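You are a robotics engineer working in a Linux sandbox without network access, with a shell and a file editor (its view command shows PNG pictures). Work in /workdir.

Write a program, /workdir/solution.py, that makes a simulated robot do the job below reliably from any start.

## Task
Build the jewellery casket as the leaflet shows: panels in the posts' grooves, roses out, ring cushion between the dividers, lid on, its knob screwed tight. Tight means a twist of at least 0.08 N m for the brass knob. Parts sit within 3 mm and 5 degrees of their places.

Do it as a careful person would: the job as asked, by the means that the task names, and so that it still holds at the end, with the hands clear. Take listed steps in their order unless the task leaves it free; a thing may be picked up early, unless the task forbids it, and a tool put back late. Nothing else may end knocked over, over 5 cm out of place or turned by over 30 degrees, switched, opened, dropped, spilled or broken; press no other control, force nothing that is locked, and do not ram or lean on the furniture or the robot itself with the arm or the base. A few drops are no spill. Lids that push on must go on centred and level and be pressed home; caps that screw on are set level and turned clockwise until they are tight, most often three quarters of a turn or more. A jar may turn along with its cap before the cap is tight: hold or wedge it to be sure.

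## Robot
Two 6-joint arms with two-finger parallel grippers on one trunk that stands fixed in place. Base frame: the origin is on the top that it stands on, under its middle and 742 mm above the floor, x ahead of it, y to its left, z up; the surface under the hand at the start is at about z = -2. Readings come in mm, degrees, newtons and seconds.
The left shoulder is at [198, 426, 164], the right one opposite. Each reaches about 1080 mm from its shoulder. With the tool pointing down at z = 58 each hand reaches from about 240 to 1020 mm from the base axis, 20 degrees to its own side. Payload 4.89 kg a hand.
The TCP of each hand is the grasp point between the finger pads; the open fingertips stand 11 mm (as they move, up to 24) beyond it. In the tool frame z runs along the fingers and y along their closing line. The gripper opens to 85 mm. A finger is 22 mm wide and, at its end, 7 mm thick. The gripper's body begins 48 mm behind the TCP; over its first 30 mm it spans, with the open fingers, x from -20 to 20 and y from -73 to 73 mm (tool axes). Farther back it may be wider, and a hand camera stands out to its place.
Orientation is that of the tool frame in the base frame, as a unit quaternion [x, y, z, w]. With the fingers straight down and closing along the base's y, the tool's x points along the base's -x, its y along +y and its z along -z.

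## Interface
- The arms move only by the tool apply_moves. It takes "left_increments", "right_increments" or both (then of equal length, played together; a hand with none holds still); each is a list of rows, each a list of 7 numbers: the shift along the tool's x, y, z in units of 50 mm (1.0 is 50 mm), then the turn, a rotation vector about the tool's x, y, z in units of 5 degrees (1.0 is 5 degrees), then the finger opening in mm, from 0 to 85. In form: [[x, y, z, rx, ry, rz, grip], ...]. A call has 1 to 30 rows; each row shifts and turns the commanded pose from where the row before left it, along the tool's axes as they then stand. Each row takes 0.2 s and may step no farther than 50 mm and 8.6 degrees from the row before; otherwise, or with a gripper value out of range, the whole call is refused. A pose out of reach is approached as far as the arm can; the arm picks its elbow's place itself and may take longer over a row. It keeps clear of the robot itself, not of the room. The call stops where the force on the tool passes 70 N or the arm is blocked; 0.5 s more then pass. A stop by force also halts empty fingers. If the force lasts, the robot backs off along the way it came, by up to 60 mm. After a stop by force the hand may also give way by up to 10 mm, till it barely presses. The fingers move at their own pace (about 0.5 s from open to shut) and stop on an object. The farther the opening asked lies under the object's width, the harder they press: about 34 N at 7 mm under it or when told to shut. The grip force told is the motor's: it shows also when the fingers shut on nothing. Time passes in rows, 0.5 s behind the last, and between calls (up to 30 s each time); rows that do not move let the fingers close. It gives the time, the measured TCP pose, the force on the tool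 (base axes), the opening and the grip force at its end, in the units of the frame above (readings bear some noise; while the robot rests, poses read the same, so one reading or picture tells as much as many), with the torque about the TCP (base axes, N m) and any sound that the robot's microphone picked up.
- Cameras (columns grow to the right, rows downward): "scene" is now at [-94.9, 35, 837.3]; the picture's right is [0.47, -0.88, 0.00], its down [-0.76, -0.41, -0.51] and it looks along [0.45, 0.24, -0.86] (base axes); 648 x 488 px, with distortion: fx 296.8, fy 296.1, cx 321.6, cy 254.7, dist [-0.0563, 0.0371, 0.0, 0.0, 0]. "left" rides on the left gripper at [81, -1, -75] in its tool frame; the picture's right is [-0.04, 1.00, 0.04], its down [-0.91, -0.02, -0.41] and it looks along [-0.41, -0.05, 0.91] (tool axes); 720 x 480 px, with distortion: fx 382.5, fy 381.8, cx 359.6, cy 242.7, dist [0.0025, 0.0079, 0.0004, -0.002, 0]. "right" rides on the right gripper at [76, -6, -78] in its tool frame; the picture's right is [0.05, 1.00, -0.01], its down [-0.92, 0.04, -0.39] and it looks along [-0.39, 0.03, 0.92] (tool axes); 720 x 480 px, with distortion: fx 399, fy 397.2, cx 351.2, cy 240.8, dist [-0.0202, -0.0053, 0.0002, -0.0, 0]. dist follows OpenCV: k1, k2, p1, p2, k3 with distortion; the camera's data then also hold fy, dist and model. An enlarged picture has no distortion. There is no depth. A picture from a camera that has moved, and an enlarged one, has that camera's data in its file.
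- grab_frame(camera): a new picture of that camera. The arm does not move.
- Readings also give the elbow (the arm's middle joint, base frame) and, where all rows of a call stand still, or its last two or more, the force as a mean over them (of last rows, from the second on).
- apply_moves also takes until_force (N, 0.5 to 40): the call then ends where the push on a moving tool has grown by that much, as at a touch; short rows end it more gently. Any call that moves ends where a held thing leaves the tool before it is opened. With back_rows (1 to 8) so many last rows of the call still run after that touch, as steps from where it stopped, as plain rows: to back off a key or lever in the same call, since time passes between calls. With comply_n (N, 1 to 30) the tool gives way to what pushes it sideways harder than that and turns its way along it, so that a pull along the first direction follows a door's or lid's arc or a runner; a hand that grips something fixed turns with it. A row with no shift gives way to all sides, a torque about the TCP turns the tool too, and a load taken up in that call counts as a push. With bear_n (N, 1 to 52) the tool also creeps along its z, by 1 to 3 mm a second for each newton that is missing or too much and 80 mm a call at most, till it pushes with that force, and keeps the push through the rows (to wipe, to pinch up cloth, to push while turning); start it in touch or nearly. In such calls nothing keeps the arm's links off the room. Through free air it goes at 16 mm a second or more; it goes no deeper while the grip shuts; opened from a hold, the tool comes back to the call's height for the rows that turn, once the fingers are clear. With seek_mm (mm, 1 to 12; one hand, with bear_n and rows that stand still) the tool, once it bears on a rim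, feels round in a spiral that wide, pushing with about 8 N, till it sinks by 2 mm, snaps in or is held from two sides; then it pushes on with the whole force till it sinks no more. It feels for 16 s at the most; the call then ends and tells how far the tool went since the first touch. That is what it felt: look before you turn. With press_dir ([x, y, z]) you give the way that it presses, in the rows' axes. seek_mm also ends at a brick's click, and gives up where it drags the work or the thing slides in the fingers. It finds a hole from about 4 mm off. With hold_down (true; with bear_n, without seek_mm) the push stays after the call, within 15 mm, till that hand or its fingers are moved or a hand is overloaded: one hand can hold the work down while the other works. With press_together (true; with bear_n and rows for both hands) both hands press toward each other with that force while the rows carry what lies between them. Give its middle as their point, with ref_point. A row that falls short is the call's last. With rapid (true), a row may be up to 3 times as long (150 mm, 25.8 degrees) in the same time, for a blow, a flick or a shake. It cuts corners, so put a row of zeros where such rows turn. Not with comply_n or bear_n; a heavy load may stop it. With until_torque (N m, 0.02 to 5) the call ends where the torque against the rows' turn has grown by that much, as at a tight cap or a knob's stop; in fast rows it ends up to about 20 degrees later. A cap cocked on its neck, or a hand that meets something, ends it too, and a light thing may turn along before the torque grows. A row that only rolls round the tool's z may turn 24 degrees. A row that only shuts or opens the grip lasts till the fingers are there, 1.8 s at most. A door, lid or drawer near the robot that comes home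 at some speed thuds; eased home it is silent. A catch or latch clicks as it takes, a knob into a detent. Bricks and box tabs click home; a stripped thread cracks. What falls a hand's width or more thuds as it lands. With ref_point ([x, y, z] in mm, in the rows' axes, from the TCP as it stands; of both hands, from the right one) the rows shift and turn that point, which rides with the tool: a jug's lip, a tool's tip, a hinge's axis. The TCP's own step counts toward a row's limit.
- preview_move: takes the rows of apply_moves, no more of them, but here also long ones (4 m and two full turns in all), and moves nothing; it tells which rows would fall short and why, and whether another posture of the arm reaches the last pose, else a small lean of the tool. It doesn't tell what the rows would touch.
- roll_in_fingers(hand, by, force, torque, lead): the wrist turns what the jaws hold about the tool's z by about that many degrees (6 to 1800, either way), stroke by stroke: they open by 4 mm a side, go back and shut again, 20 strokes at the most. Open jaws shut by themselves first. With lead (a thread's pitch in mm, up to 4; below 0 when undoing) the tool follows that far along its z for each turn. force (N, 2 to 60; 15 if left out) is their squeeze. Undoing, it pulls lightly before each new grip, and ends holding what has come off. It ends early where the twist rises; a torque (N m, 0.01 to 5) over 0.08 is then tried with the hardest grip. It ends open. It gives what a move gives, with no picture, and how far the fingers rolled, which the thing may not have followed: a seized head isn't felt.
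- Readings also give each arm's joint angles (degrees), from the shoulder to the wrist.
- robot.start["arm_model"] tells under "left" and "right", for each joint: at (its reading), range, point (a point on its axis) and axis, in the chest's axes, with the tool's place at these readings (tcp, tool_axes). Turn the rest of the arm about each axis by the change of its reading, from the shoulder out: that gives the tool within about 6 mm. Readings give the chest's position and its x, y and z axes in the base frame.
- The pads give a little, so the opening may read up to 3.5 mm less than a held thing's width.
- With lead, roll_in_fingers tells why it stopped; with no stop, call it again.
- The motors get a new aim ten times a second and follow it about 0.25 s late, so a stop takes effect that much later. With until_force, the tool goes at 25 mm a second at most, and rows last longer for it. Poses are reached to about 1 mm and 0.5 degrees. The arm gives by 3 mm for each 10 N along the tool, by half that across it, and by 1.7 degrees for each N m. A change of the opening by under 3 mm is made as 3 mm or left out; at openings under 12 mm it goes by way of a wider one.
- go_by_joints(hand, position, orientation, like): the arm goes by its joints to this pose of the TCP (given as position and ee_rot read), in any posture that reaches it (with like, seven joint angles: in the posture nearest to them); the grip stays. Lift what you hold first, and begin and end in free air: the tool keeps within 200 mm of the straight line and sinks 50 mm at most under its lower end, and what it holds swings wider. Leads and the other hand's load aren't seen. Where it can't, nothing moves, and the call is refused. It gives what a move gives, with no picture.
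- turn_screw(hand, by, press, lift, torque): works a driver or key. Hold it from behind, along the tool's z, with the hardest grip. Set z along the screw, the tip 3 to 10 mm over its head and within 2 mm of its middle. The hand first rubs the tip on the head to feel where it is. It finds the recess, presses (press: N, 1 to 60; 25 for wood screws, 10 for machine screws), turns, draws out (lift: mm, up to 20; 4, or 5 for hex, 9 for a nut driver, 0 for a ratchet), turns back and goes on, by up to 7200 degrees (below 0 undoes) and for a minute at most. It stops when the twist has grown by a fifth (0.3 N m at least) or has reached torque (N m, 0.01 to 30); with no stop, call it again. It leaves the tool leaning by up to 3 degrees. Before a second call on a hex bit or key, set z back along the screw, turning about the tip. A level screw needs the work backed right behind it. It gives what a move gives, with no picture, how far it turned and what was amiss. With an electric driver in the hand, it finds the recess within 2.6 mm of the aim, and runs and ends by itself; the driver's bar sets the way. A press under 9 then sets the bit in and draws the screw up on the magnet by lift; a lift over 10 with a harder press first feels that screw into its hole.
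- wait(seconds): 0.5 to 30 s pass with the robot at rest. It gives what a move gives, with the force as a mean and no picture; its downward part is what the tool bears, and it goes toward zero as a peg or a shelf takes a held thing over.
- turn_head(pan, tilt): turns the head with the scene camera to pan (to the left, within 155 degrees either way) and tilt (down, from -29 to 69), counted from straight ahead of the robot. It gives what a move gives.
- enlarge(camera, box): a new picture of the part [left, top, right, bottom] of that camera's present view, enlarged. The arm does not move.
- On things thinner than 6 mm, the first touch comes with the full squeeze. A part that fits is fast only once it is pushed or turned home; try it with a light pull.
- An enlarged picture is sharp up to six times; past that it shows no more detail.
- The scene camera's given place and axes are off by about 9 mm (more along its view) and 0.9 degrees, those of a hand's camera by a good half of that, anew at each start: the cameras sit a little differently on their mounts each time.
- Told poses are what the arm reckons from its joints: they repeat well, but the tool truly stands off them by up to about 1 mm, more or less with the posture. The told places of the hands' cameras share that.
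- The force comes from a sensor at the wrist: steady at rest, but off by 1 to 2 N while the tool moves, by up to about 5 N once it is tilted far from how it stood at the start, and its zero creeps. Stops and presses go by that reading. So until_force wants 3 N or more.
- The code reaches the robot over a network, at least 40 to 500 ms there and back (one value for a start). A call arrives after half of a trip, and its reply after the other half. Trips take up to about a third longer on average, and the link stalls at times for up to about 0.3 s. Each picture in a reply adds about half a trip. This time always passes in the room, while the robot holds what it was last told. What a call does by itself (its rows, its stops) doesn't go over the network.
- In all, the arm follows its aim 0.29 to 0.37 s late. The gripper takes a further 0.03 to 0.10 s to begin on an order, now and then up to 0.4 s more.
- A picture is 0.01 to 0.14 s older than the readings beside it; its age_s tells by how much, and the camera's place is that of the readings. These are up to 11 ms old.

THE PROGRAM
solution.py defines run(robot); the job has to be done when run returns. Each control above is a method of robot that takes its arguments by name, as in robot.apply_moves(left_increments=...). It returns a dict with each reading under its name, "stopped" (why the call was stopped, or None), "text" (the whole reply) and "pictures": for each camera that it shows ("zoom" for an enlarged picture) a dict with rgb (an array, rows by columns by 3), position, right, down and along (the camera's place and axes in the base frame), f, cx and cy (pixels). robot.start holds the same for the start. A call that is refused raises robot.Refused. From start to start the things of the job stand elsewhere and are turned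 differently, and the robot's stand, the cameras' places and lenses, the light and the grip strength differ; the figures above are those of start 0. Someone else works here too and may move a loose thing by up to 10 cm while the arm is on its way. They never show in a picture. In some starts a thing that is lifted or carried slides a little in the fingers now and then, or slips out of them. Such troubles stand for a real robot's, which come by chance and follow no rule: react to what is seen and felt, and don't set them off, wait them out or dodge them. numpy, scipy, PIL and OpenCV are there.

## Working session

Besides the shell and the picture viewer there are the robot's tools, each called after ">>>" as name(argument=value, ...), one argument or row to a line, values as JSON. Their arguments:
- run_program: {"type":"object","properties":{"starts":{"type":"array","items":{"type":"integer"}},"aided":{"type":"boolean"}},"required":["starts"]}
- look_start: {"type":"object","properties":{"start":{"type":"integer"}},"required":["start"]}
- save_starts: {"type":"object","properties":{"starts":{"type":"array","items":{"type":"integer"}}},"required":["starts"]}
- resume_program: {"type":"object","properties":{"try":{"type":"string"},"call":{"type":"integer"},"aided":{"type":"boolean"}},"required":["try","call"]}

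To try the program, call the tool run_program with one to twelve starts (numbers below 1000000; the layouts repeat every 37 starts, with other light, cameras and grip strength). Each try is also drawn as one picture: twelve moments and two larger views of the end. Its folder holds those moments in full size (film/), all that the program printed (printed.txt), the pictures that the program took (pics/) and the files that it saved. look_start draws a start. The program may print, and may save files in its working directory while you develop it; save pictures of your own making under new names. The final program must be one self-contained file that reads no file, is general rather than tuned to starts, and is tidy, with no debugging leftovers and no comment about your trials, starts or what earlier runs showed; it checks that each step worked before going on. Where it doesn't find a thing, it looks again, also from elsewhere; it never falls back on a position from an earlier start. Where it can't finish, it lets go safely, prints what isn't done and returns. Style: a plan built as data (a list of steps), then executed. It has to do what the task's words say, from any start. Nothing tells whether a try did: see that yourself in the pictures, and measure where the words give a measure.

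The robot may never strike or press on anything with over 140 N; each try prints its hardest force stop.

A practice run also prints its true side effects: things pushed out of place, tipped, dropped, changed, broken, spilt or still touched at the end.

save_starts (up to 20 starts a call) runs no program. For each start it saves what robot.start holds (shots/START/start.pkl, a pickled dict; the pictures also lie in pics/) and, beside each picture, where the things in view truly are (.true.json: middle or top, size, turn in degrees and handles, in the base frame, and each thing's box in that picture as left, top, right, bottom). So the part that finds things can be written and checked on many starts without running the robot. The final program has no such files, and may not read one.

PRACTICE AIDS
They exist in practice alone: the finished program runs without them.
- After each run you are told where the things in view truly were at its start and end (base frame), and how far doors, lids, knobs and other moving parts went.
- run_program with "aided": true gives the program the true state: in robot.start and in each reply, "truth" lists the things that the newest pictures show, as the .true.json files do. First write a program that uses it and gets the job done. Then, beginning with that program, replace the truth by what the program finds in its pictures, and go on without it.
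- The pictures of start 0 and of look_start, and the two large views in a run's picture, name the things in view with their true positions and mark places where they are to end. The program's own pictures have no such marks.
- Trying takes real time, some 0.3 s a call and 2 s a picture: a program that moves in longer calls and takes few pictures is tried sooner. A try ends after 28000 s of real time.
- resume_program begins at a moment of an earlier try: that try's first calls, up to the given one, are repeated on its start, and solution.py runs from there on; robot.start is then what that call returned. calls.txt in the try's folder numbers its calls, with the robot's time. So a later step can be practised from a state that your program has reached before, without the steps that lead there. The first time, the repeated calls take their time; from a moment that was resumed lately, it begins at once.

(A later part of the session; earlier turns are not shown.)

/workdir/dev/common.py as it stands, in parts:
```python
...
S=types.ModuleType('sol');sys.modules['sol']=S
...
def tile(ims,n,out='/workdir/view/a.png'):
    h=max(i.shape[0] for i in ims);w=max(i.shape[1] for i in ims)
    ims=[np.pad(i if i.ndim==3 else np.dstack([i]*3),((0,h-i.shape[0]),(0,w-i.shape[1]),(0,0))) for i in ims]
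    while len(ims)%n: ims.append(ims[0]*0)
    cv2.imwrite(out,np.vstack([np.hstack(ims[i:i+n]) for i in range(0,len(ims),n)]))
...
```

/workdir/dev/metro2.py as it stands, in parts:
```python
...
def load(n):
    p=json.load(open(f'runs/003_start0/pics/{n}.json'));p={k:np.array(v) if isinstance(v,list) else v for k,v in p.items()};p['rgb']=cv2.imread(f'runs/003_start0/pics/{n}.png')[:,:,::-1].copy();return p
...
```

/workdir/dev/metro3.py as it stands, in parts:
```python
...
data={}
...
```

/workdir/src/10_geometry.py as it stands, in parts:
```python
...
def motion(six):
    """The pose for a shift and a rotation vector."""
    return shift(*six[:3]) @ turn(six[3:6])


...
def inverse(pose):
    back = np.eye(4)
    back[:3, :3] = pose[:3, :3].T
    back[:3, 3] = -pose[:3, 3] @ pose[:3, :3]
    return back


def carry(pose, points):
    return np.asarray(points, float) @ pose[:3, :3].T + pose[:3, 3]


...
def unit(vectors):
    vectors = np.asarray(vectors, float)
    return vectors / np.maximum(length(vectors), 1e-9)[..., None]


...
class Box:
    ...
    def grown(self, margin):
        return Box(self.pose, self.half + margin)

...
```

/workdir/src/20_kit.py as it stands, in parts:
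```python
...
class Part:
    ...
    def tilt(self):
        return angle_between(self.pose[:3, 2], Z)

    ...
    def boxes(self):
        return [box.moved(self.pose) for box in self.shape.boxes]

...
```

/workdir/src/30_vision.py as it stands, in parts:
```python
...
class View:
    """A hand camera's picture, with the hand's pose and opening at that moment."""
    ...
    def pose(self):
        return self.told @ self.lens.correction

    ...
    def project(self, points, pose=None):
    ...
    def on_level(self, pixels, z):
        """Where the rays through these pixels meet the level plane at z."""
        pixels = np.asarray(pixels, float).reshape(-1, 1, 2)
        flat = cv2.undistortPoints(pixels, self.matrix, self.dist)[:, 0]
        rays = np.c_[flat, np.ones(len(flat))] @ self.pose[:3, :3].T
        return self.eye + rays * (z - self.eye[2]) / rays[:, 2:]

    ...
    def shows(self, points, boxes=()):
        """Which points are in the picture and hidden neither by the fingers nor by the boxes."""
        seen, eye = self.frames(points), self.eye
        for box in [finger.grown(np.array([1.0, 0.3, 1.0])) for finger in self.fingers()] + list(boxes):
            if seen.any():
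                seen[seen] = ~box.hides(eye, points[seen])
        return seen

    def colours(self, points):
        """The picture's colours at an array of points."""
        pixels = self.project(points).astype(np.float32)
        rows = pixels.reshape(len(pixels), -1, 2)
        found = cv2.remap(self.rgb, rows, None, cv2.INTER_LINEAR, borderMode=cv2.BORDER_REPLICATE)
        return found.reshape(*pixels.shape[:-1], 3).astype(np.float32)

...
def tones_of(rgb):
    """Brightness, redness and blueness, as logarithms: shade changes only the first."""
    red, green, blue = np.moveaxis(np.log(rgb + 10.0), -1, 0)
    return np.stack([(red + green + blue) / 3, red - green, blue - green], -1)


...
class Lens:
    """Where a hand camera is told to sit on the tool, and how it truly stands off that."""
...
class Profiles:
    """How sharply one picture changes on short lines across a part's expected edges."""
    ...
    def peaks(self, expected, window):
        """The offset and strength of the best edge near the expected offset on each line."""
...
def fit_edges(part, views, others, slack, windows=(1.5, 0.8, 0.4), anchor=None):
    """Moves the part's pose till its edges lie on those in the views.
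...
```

View /workdir/view/a.png

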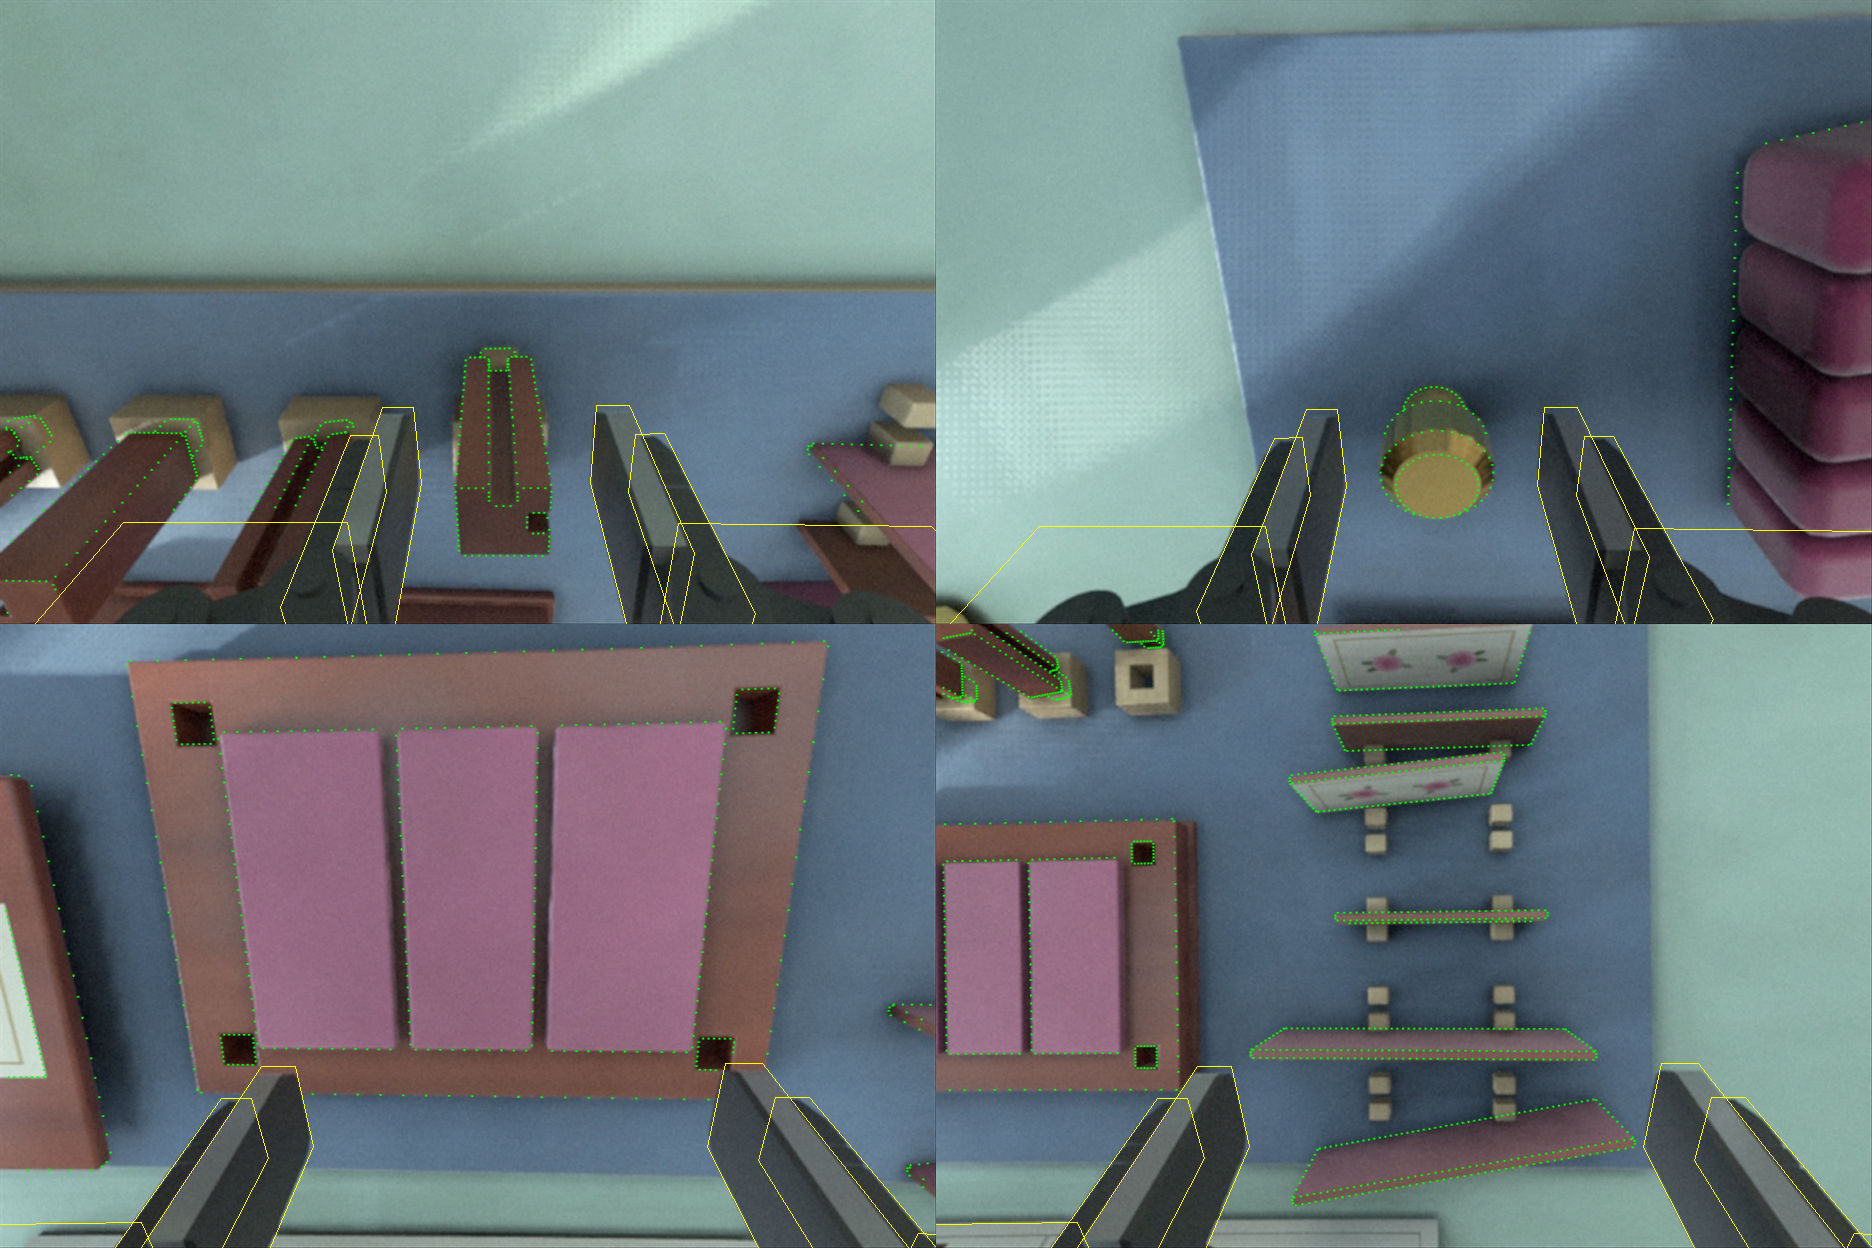

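```bash
cd /workdir && cat > dev/metro4.py <<'E'
from metro3 import *
from scipy.optimize import least_squares
for s in (0,7,26):
    V,parts,k=data[s]
    tr={t['name']:t for t in pickle.load(open(f'runs/005_start{s}/truth.pkl','rb'))}
    print('==',s,k,tr['blue work board']['size'],tr['blue work board']['size'][0]/k)
    views=[v for t,v in V if t[0]!='x']
    P=[p for p in parts if p.kind in('lid','plinth')]
    obs=[]
    for j,p in enumerate(P):
        oth=[b for q in parts if q is not p for b in q.boxes()]
        p.pose=S.fit_edges(p,views,oth,[3,3,3,2,2,5]).pose
        for i,v in enumerate(views):
            f=S.fit_edges(p,[v],oth,[3,3,3,.5,.5,1],(2.5,1.5,.8))
            if f.count<40 or f.score<.5: continue
            L=S.Profiles(p.at(f.pose),v,oth,1);o,st=L.peaks(np.zeros(L.count),.5);m=(st>.2)&(np.abs(o)<max(.6,L.pixel))
            pts=L.points[m];px=v.project(pts+L.across[m]*o[m,None]);n=S.unit(v.project(pts+L.across[m])-v.project(pts))
            obs.append((j,i,S.carry(S.inverse(f.pose),pts),px,n))
    base=[(v.focal.copy(),v.centre.copy(),v.dist.copy()) for v in views]
    for name,mask in (('ext',[0,0,0,0,0,0]),('f',[1,0,0,0,0,0]),('f c',[1,1,1,1,0,0]),('all',[1,1,1,1,1,1])):
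        def res(z,sep=False):
            w=z[19:25]*mask;out=[]
            for j,i,loc,px,n in obs:
                v=views[i];v.focal=base[i][0]*(1+np.array([w[0],w[0]+w[1]])/100);v.centre=base[i][1]+w[2:4];v.dist=base[i][2]+[w[4]/100,w[5]/100,0,0,0]
                out.append(S.dot(v.project(S.carry(P[j].pose@S.motion(z[6+6*j:12+6*j]),loc*(1+z[18]/100)),v.pose@S.motion(z[:6]))-px,n))
            return out if sep else np.concatenate(out+[z[19:]*.01])
        r=least_squares(res,np.zeros(25),method='lm')
        print(name,'rms %.3f'%r.fun.std(),r.x[:6],'scale %.2f'%r.x[18],r.x[19:],'tilts',P[0].at(P[0].pose@S.motion(r.x[6:12])).tilt.round(2),P[1].at(P[1].pose@S.motion(r.x[12:18])).tilt.round(2))
    for v,b in zip(views,base): v.focal,v.centre,v.dist=b
E
python3 dev/metro4.py
```

```text
== 0 1.00000209603801 [675.0, 308.0, 22.0] 674.9985851773088
ext rms 0.470 [ 0.05  0.08 -0.27  0.02 -0.03  0.14] scale 0.18 [0. 0. 0. 0. 0. 0.] tilts 0.19 0.15
f rms 0.470 [ 0.04  0.09 -0.18  0.02 -0.03  0.14] scale 0.17 [-0.04  0.    0.    0.    0.    0.  ] tilts 0.19 0.15
f c rms 0.461 [-0.15 -0.05 -0.23  0.09 -0.06  0.14] scale 0.18 [-0.02  0.02 -0.6  -0.72  0.    0.  ] tilts 0.17 0.16
all rms 0.460 [-0.16 -0.06 -0.15  0.08 -0.05  0.15] scale 0.16 [ 0.1  -0.   -0.55 -0.75 -0.49  0.32] tilts 0.16 0.16
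== 7 0.94453992063038 [639.0, 291.0, 21.0] 676.5198442576524
ext rms 0.471 [ 0.59 -0.    0.53  0.03 -0.11 -0.55] scale 0.07 [0. 0. 0. 0. 0. 0.] tilts 0.25 0.12
f rms 0.463 [ 0.54 -0.19 -0.28 -0.   -0.1  -0.55] scale 0.08 [0.41 0.   0.   0.   0.   0.  ] tilts 0.25 0.12
f c rms 0.458 [ 0.52 -0.17 -0.32  0.03 -0.1  -0.55] scale 0.09 [ 0.45 -0.11 -0.04 -0.22  0.    0.  ] tilts 0.25 0.14
all rms 0.450 [ 0.53 -0.14 -0.45  0.04 -0.11 -0.55] scale 0.12 [ 0.36 -0.08 -0.08 -0.23  0.38 -0.13] tilts 0.25 0.15
== 26 0.9386204850456341 [633.0, 288.0, 20.0] 674.3939750784627
ext rms 0.374 [ 0.62  0.06  1.01  0.03 -0.13 -0.46] scale -0.19 [0. 0. 0. 0. 0. 0.] tilts 0.15 0.01
f rms 0.372 [ 0.61  0.13  1.34  0.04 -0.13 -0.46] scale -0.19 [-0.16  0.    0.    0.    0.    0.  ] tilts 0.15 0.02
f c rms 0.365 [ 0.54 -0.04  1.28  0.11 -0.14 -0.46] scale -0.18 [-0.11 -0.05 -0.21 -0.77  0.    0.  ] tilts 0.16 0.05
all rms 0.365 [ 0.54 -0.03  1.26  0.11 -0.14 -0.46] scale -0.18 [-0.13 -0.04 -0.22 -0.75  0.07 -0.03] tilts 0.16 0.05
```

```bash
cd /workdir && cat > dev/tones.py <<'E'
from metro3 import *
for s in (0,7,26):
    V,parts,k=data[s];acc={}
    pl=[p for p in parts if p.kind=='plinth'][0]
    for t,v in V:
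        if t!='survey':continue
        allb=[b.grown(-.2) for q in parts for b in q.boxes()]
        def get(P): 
            m=v.shows(P,allb); return S.tones_of(v.colours(P[m])) if m.sum()>3 else np.zeros((0,3))
        g=np.random.rand(600,3)*2-1
        bd=get(S.carry(pl.pose,g*[320,140,0]+[0,-38,0]));ref=np.median(bd,0)
        def add(n,P): acc.setdefault(n,[]).append(get(P)-ref)
        acc.setdefault('ref',[]).append(ref[None]);acc.setdefault('board',[]).append(bd-ref)
        add('table',S.carry(pl.pose,g*[30,140,0]+[-390,-38,-9]))
        add('pad',S.carry(pl.pose,g*[16,40,0]+[0,0,24.2*k]))
        add('deck',S.carry(pl.pose,g*[60,4,0]+[0,57,18.5*k]))
        for p in parts:
            h=p.size/2
            if p.kind in S.PANELS:
                add('face+',S.carry(p.pose,g*h*[.85,0,.8]+[0,2.2,h[2]]));add('face-',S.carry(p.pose,g*h*[.85,0,.8]+[0,-2.2,h[2]]))
            if p.kind=='divider': add('divface',S.carry(p.pose,g*h*[.85,0,.5]+[0,2.2,h[2]+5]))
            if p.kind in('post','knob','cushion','lid','divider'): add(p.kind+'top',S.carry(p.pose,g*h*[.45,.35,0]+[0,0,2*h[2]+.2]))
    print('==',s)
    for n,a in acc.items():
        a=np.vstack(a);print('%-11s'%n,'L',np.percentile(a[:,0],[3,50,97]),'red',np.percentile(a[:,1],[3,50,97]),'blue',np.percentile(a[:,2],[3,50,97]))
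E
python3 dev/tones.py; python3 - <<'E'
import json,os,numpy as np
out=[]
for s in sorted(map(int,os.listdir('/workdir/shots'))):
    T={}
    for c in ('scene','left','right'):
        for x in json.load(open(f'/workdir/shots/{s}/pics/000_{c}.true.json'))['things']: T[x['name']]=x
    if 'casket plinth' in T and 'blue work board' in T:
        p,l,b=T['casket plinth'],T['casket leaflet'],T['blue work board'];a=np.radians(p['yaw']);R=np.array([[np.cos(a),np.sin(a)],[-np.sin(a),np.cos(a)]]);k=b['size'][0]/675
        out.append([k,*(R@(np.array(b['centre'][:2])-p['centre'][:2]))/k,*(R@(np.array(l['centre'][:2])-p['centre'][:2])-[0,96.5]),l['yaw']-p['yaw'],p['foot_top_z'][0]-b['foot_top_z'][0],b['foot_top_z'][0]])
o=np.array(out);print(o.min(0).round(2),o.mean(0).round(2),o.max(0).round(2))
E
```

```text
== 0
ref         L [4.35 4.45 4.51] red [-0.26 -0.25 -0.25] blue [0.19 0.19 0.21]
board       L [-0.57  0.    0.35] red [-0.04  0.    0.29] blue [-0.34  0.    0.03]
table       L [0.55 0.61 0.68] red [-0.01  0.01  0.03] blue [-0.27 -0.25 -0.24]
pad         L [0.27 0.36 0.43] red [0.57 0.62 0.66] blue [0.   0.03 0.06]
deck        L [-0.19  0.04  0.2 ] red [0.46 0.57 0.67] blue [-0.37 -0.27 -0.22]
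posttop     L [-0.2   0.    0.11] red [0.48 0.56 0.71] blue [-0.38 -0.28 -0.23]
face+       L [-0.66 -0.24  0.11] red [0.06 0.42 0.58] blue [-0.32 -0.1   0.01]
face-       L [-0.05  0.25  0.51] red [0.15 0.19 0.52] blue [-0.28 -0.23 -0.08]
divface     L [-0.68 -0.37  0.04] red [0.23 0.37 0.65] blue [-0.36 -0.21 -0.05]
dividertop  L [-0.16  0.08  0.21] red [0.45 0.53 0.63] blue [-0.36 -0.28 -0.22]
cushiontop  L [-0.65 -0.24 -0.11] red [0.53 0.9  1.03] blue [-0.05  0.11  0.21]
lidtop      L [0.32 0.79 0.97] red [0.08 0.19 0.64] blue [-0.42 -0.28  0.02]
knobtop     L [-0.04  0.46  0.84] red [0.29 0.31 0.35] blue [-0.74 -0.68 -0.65]
== 7
ref         L [4.3  4.38 4.45] red [-0.27 -0.26 -0.26] blue [0.28 0.28 0.29]
board       L [-0.67  0.    0.15] red [-0.03  0.    0.35] blue [-0.4   0.    0.02]
table       L [0.39 0.43 0.48] red [0.02 0.03 0.05] blue [-0.2  -0.18 -0.17]
pad         L [0.22 0.28 0.37] red [0.71 0.76 0.79] blue [0.01 0.04 0.06]
deck        L [-0.15  0.03  0.15] red [0.56 0.63 0.76] blue [-0.49 -0.34 -0.27]
posttop     L [-0.12  0.    0.09] red [0.54 0.64 0.76] blue [-0.44 -0.31 -0.26]
face+       L [-0.76 -0.43 -0.03] red [0.13 0.47 0.65] blue [-0.18 -0.11 -0.01]
face-       L [-0.45  0.12  0.64] red [0.21 0.28 0.58] blue [-0.33 -0.27 -0.13]
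divface     L [-0.61 -0.35  0.02] red [0.03 0.41 0.58] blue [-0.38 -0.16  0.01]
dividertop  L [-0.17  0.03  0.16] red [0.38 0.58 0.71] blue [-0.44 -0.3  -0.14]
cushiontop  L [-0.64 -0.24 -0.13] red [0.58 0.97 1.09] blue [-0.1   0.03  0.1 ]
lidtop      L [0.15 0.69 0.73] red [0.08 0.23 0.72] blue [-0.45 -0.27 -0.06]
knobtop     L [0.05 0.38 0.82] red [0.3  0.35 0.37] blue [-0.83 -0.81 -0.76]
== 26
ref         L [4.22 4.29 4.37] red [-0.17 -0.17 -0.16] blue [0.24 0.25 0.25]
board       L [-0.68  0.    0.22] red [-0.03  0.    0.3 ] blue [-0.38  0.    0.02]
table       L [0.41 0.47 0.53] red [-0.04 -0.02 -0.01] blue [-0.26 -0.25 -0.24]
pad         L [0.19 0.28 0.35] red [0.58 0.61 0.65] blue [-0.07 -0.05 -0.02]
deck        L [-0.16 -0.05  0.1 ] red [0.43 0.51 0.59] blue [-0.43 -0.36 -0.27]
posttop     L [-0.25 -0.05  0.1 ] red [0.45 0.53 0.65] blue [-0.44 -0.33 -0.27]
face+       L [-1.09 -0.51 -0.1 ] red [0.02 0.38 0.55] blue [-0.33 -0.09  0.01]
face-       L [-0.41  0.14  0.47] red [0.18 0.24 0.51] blue [-0.32 -0.27 -0.15]
divface     L [-0.97 -0.62 -0.13] red [-0.02  0.17  0.37] blue [-0.34 -0.07  0.02]
dividertop  L [-0.43 -0.05  0.06] red [0.24 0.45 0.52] blue [-0.39 -0.31 -0.11]
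cushiontop  L [-0.81 -0.32 -0.16] red [0.53 0.94 1.04] blue [-0.08  0.09  0.16]
lidtop      L [0.19 0.69 0.78] red [0.1  0.19 0.61] blue [-0.4  -0.26 -0.09]
knobtop     L [-0.06  0.18  0.66] red [0.27 0.31 0.33] blue [-0.69 -0.66 -0.65]
[  0.93  -0.82 -40.7  -42.84 127.16  -3.     8.   -10.  ] [ 9.6000e-01 -6.0000e-02 -3.9660e+01  8.7600e+00  1.3937e+02  4.1000e-01
  8.6900e+00 -4.9000e+00] [  1.     0.82 -38.96 109.58 152.51   4.     9.     0.  ]
```

```bash
cd /workdir && cat > dev/fit_board.py <<'E'
from metro3 import *
from scipy import ndimage
ims=[]
for s in (0,7,26):
    V,parts,k=data[s]
    pl=[p for p in parts if p.kind=='plinth'][0]
    views=[v for t,v in V if t in('survey','plinth')]
    if s: views[0].lens.correction=views[0].lens.correction@S.motion([.6,0,.7,.03,-.12,-.5])
    pl.pose=S.fit_edges(pl,views,[],[3,3,3,.2,.2,5]).pose
    allb=[b.grown(.5) for q in parts for b in q.boxes()]
    xs=np.arange(-110,300,.5);ys=np.arange(-200,120,.5);Xg,Yg=np.meshgrid(xs,ys)
    z=np.where(Xg<150,13.5,9.5)
    P=S.carry(pl.pose,np.stack([Xg,Yg,z],-1)*k);acc=0;n=0
    for v in views:
        m=v.shows(P.reshape(-1,3),allb).reshape(Xg.shape)*(S.unit(v.eye-P)[...,2]**16)
        acc=acc+v.colours(P)*m[...,None];n=n+m
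    im=acc/np.maximum(n,1e-9)[...,None];t=S.tones_of(im);ref=np.median(t.reshape(-1,3),0);t-=ref
    m=ndimage.binary_opening((t[...,2]<-.24)&(t[...,1]>.15)&(t[...,1]<.45),iterations=3);lab,_=ndimage.label(m)
    print(s,[(float(xs[b.start]+xs[b.stop-1])/2,float(ys[a.start]+ys[a.stop-1])/2,(b.stop-b.start)/2,(a.stop-a.start)/2) for a,b in ndimage.find_objects(lab) if abs(xs[b.start])>110 or ys[a.start]<-100])
    ims.append(im[:,:,::-1].astype(np.uint8))
E
python3 dev/fit_board.py
```

```text
0 [(-77.75, -144.0, 27.0, 27.5), (23.75, -143.5, 31.0, 26.5), (-25.0, -143.5, 31.5, 25.5), (67.0, -152.5, 4.5, 5.5), (67.0, -145.0, 3.5, 3.5), (67.0, -133.5, 4.5, 4.5), (86.5, -133.5, 3.5, 3.5), (76.25, -132.75, 6.0, 4.0)]
7 [(60.5, -169.75, 15.5, 16.0), (-77.5, -144.25, 27.5, 28.0), (77.25, -144.25, 28.0, 28.0), (-24.5, -144.0, 32.5, 27.5), (26.25, -143.75, 29.0, 28.0)]
26 [(-77.5, -143.75, 26.5, 27.0), (-20.75, -143.75, 37.0, 27.0), (25.75, -152.0, 26.0, 10.5), (71.25, -154.5, 14.0, 5.5), (87.75, -152.0, 5.0, 10.5), (77.25, -138.5, 26.0, 15.5), (88.5, -141.5, 3.5, 4.5)]
```

```bash
cd /workdir && cat >> dev/fit_board.py <<'E'
o=[]
for im in ims:
    im=im[:,560:].copy();im=cv2.resize(im,None,fx=1.5,fy=1.5);im[::30,::3]=255;im[::3,::30]=255;o.append(im)
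tile(o,3)
E
python3 dev/fit_board.py >/dev/null
```

```text
(no output)
```

View /workdir/view/a.png

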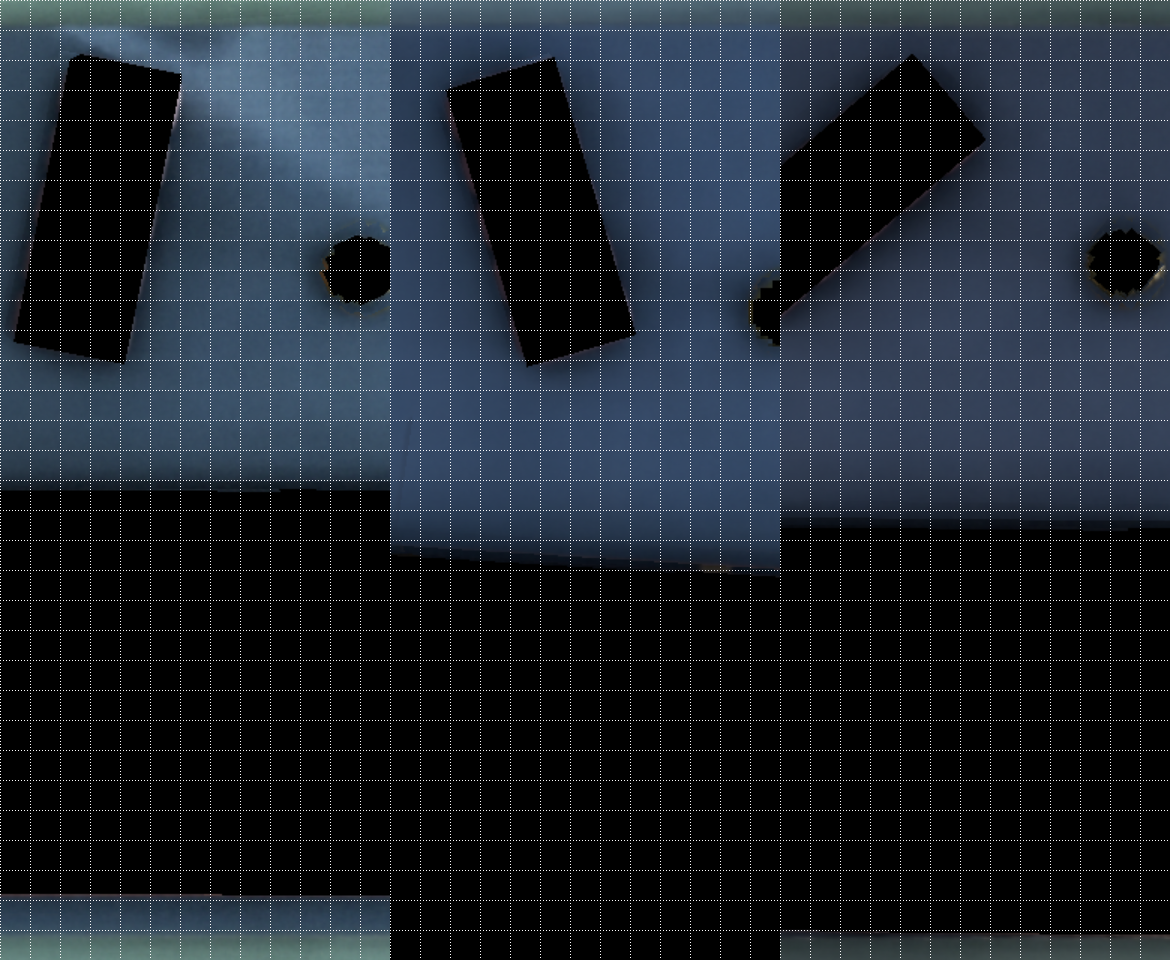

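```bash
cd /workdir && sed -i 's/np.arange(-110,300,.5)/np.arange(-300,-150,.5)/; s/np.where(Xg<150,13.5,9.5)/Xg*0+9.5/; s/(t\[...,2\]<-.24)&(t\[...,1\]>.15)/(t[...,2]<-.2)\&(t[...,1]>.13)/' dev/fit_board.py && head -n -4 dev/fit_board.py > dev/t.py && cat >> dev/t.py <<'E'
log4=pickle.load(open('runs/004_start0/log.pkl','rb'));V,parts,k=data[0];pl=[p for p in parts if p.kind=='plinth'][0]
v=S.View(log4[40][2],S.Lens(np.eye(4),np.eye(4)),85)
print(S.carry(S.inverse(pl.pose),v.on_level([[946-720,1168-976],[1060-720,1130-976],[1012-720,1305-976],[1131-720,1262-976]],17)), S.carry(S.inverse(pl.pose),v.on_level([[828-720,1065-976]],25.5)))
E
python3 dev/t.py
```

```text
0 [(-260.5, -160.25, 11.5, 10.0), (-197.0, -160.25, 11.5, 10.0), (-260.75, -148.25, 12.0, 8.0), (-197.25, -147.75, 12.0, 8.0), (-260.5, -115.5, 11.5, 8.5), (-197.25, -115.25, 12.0, 9.0), (-260.25, -101.5, 12.0, 9.5), (-197.0, -101.25, 11.5, 10.0), (-197.0, -69.25, 12.5, 12.0), (-260.0, -68.75, 12.5, 11.0), (-260.25, -55.75, 12.0, 11.0), (-196.75, -55.5, 12.0, 10.5), (-260.5, -24.0, 11.5, 9.5), (-197.0, -23.75, 11.5, 9.0), (-260.0, -9.75, 12.5, 10.0), (-196.75, -9.5, 13.0, 9.5), (-260.0, 22.5, 11.5, 10.5), (-196.75, 22.5, 12.0, 10.5), (-260.25, 35.5, 12.0, 10.5), (-197.0, 35.25, 11.5, 10.0), (-260.0, 68.0, 12.5, 10.5), (-196.75, 68.0, 12.0, 10.5), (-259.75, 81.25, 12.0, 10.0), (-196.75, 81.5, 12.0, 10.5)]
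7 [(-236.75, -158.25, 86.0, 57.0), (-260.5, -161.0, 11.5, 10.5), (-197.0, -160.75, 11.5, 10.0), (-260.5, -147.75, 11.5, 10.0), (-197.0, -147.75, 11.5, 10.0), (-230.0, -108.5, 99.5, 23.5), (-241.0, -55.75, 76.5, 60.0), (-260.75, -69.5, 11.0, 10.5), (-197.25, -69.25, 12.0, 11.0), (-260.5, -56.25, 11.5, 10.0), (-197.25, -56.0, 12.0, 10.5), (-260.75, -23.75, 12.0, 10.0), (-197.0, -23.5, 11.5, 10.5), (-260.5, -10.5, 11.5, 10.5), (-197.25, -10.25, 12.0, 10.0), (-228.5, 3.75, 94.5, 9.0), (-227.5, 28.75, 145.5, 24.0), (-234.75, 61.5, 131.0, 23.5), (-197.25, 68.0, 12.0, 10.5), (-260.75, 81.25, 12.0, 10.0), (-197.25, 81.25, 12.0, 10.0)]
26 [(-220.5, -163.75, 98.5, 17.0), (-259.75, -147.25, 11.0, 10.0), (-196.5, -147.25, 11.5, 10.0), (-233.5, -130.75, 94.5, 13.0), (-196.75, -115.0, 12.0, 10.5), (-259.75, -114.5, 11.0, 10.5), (-259.75, -101.5, 11.0, 10.5), (-196.75, -101.5, 12.0, 10.5), (-228.0, -62.5, 94.5, 23.5), (-218.75, -36.5, 99.0, 10.5), (-260.0, -23.75, 11.5, 11.0), (-196.75, -23.75, 12.0, 11.0), (-260.0, -10.5, 11.5, 10.5), (-196.75, -10.25, 12.0, 10.0), (-259.75, 22.25, 11.0, 10.0), (-196.5, 22.25, 11.5, 10.0), (-259.75, 35.5, 11.0, 10.5), (-196.5, 35.25, 11.5, 10.0), (-225.5, 51.0, 149.5, 9.5), (-227.0, 74.25, 146.5, 23.0)]
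[[174.79 -16.03   9.81]
 [177.7   62.22   9.8 ]
 [273.86 -17.03   9.97]
 [276.28  61.5    9.96]] [[ 80.79 -58.26  18.17]]
```

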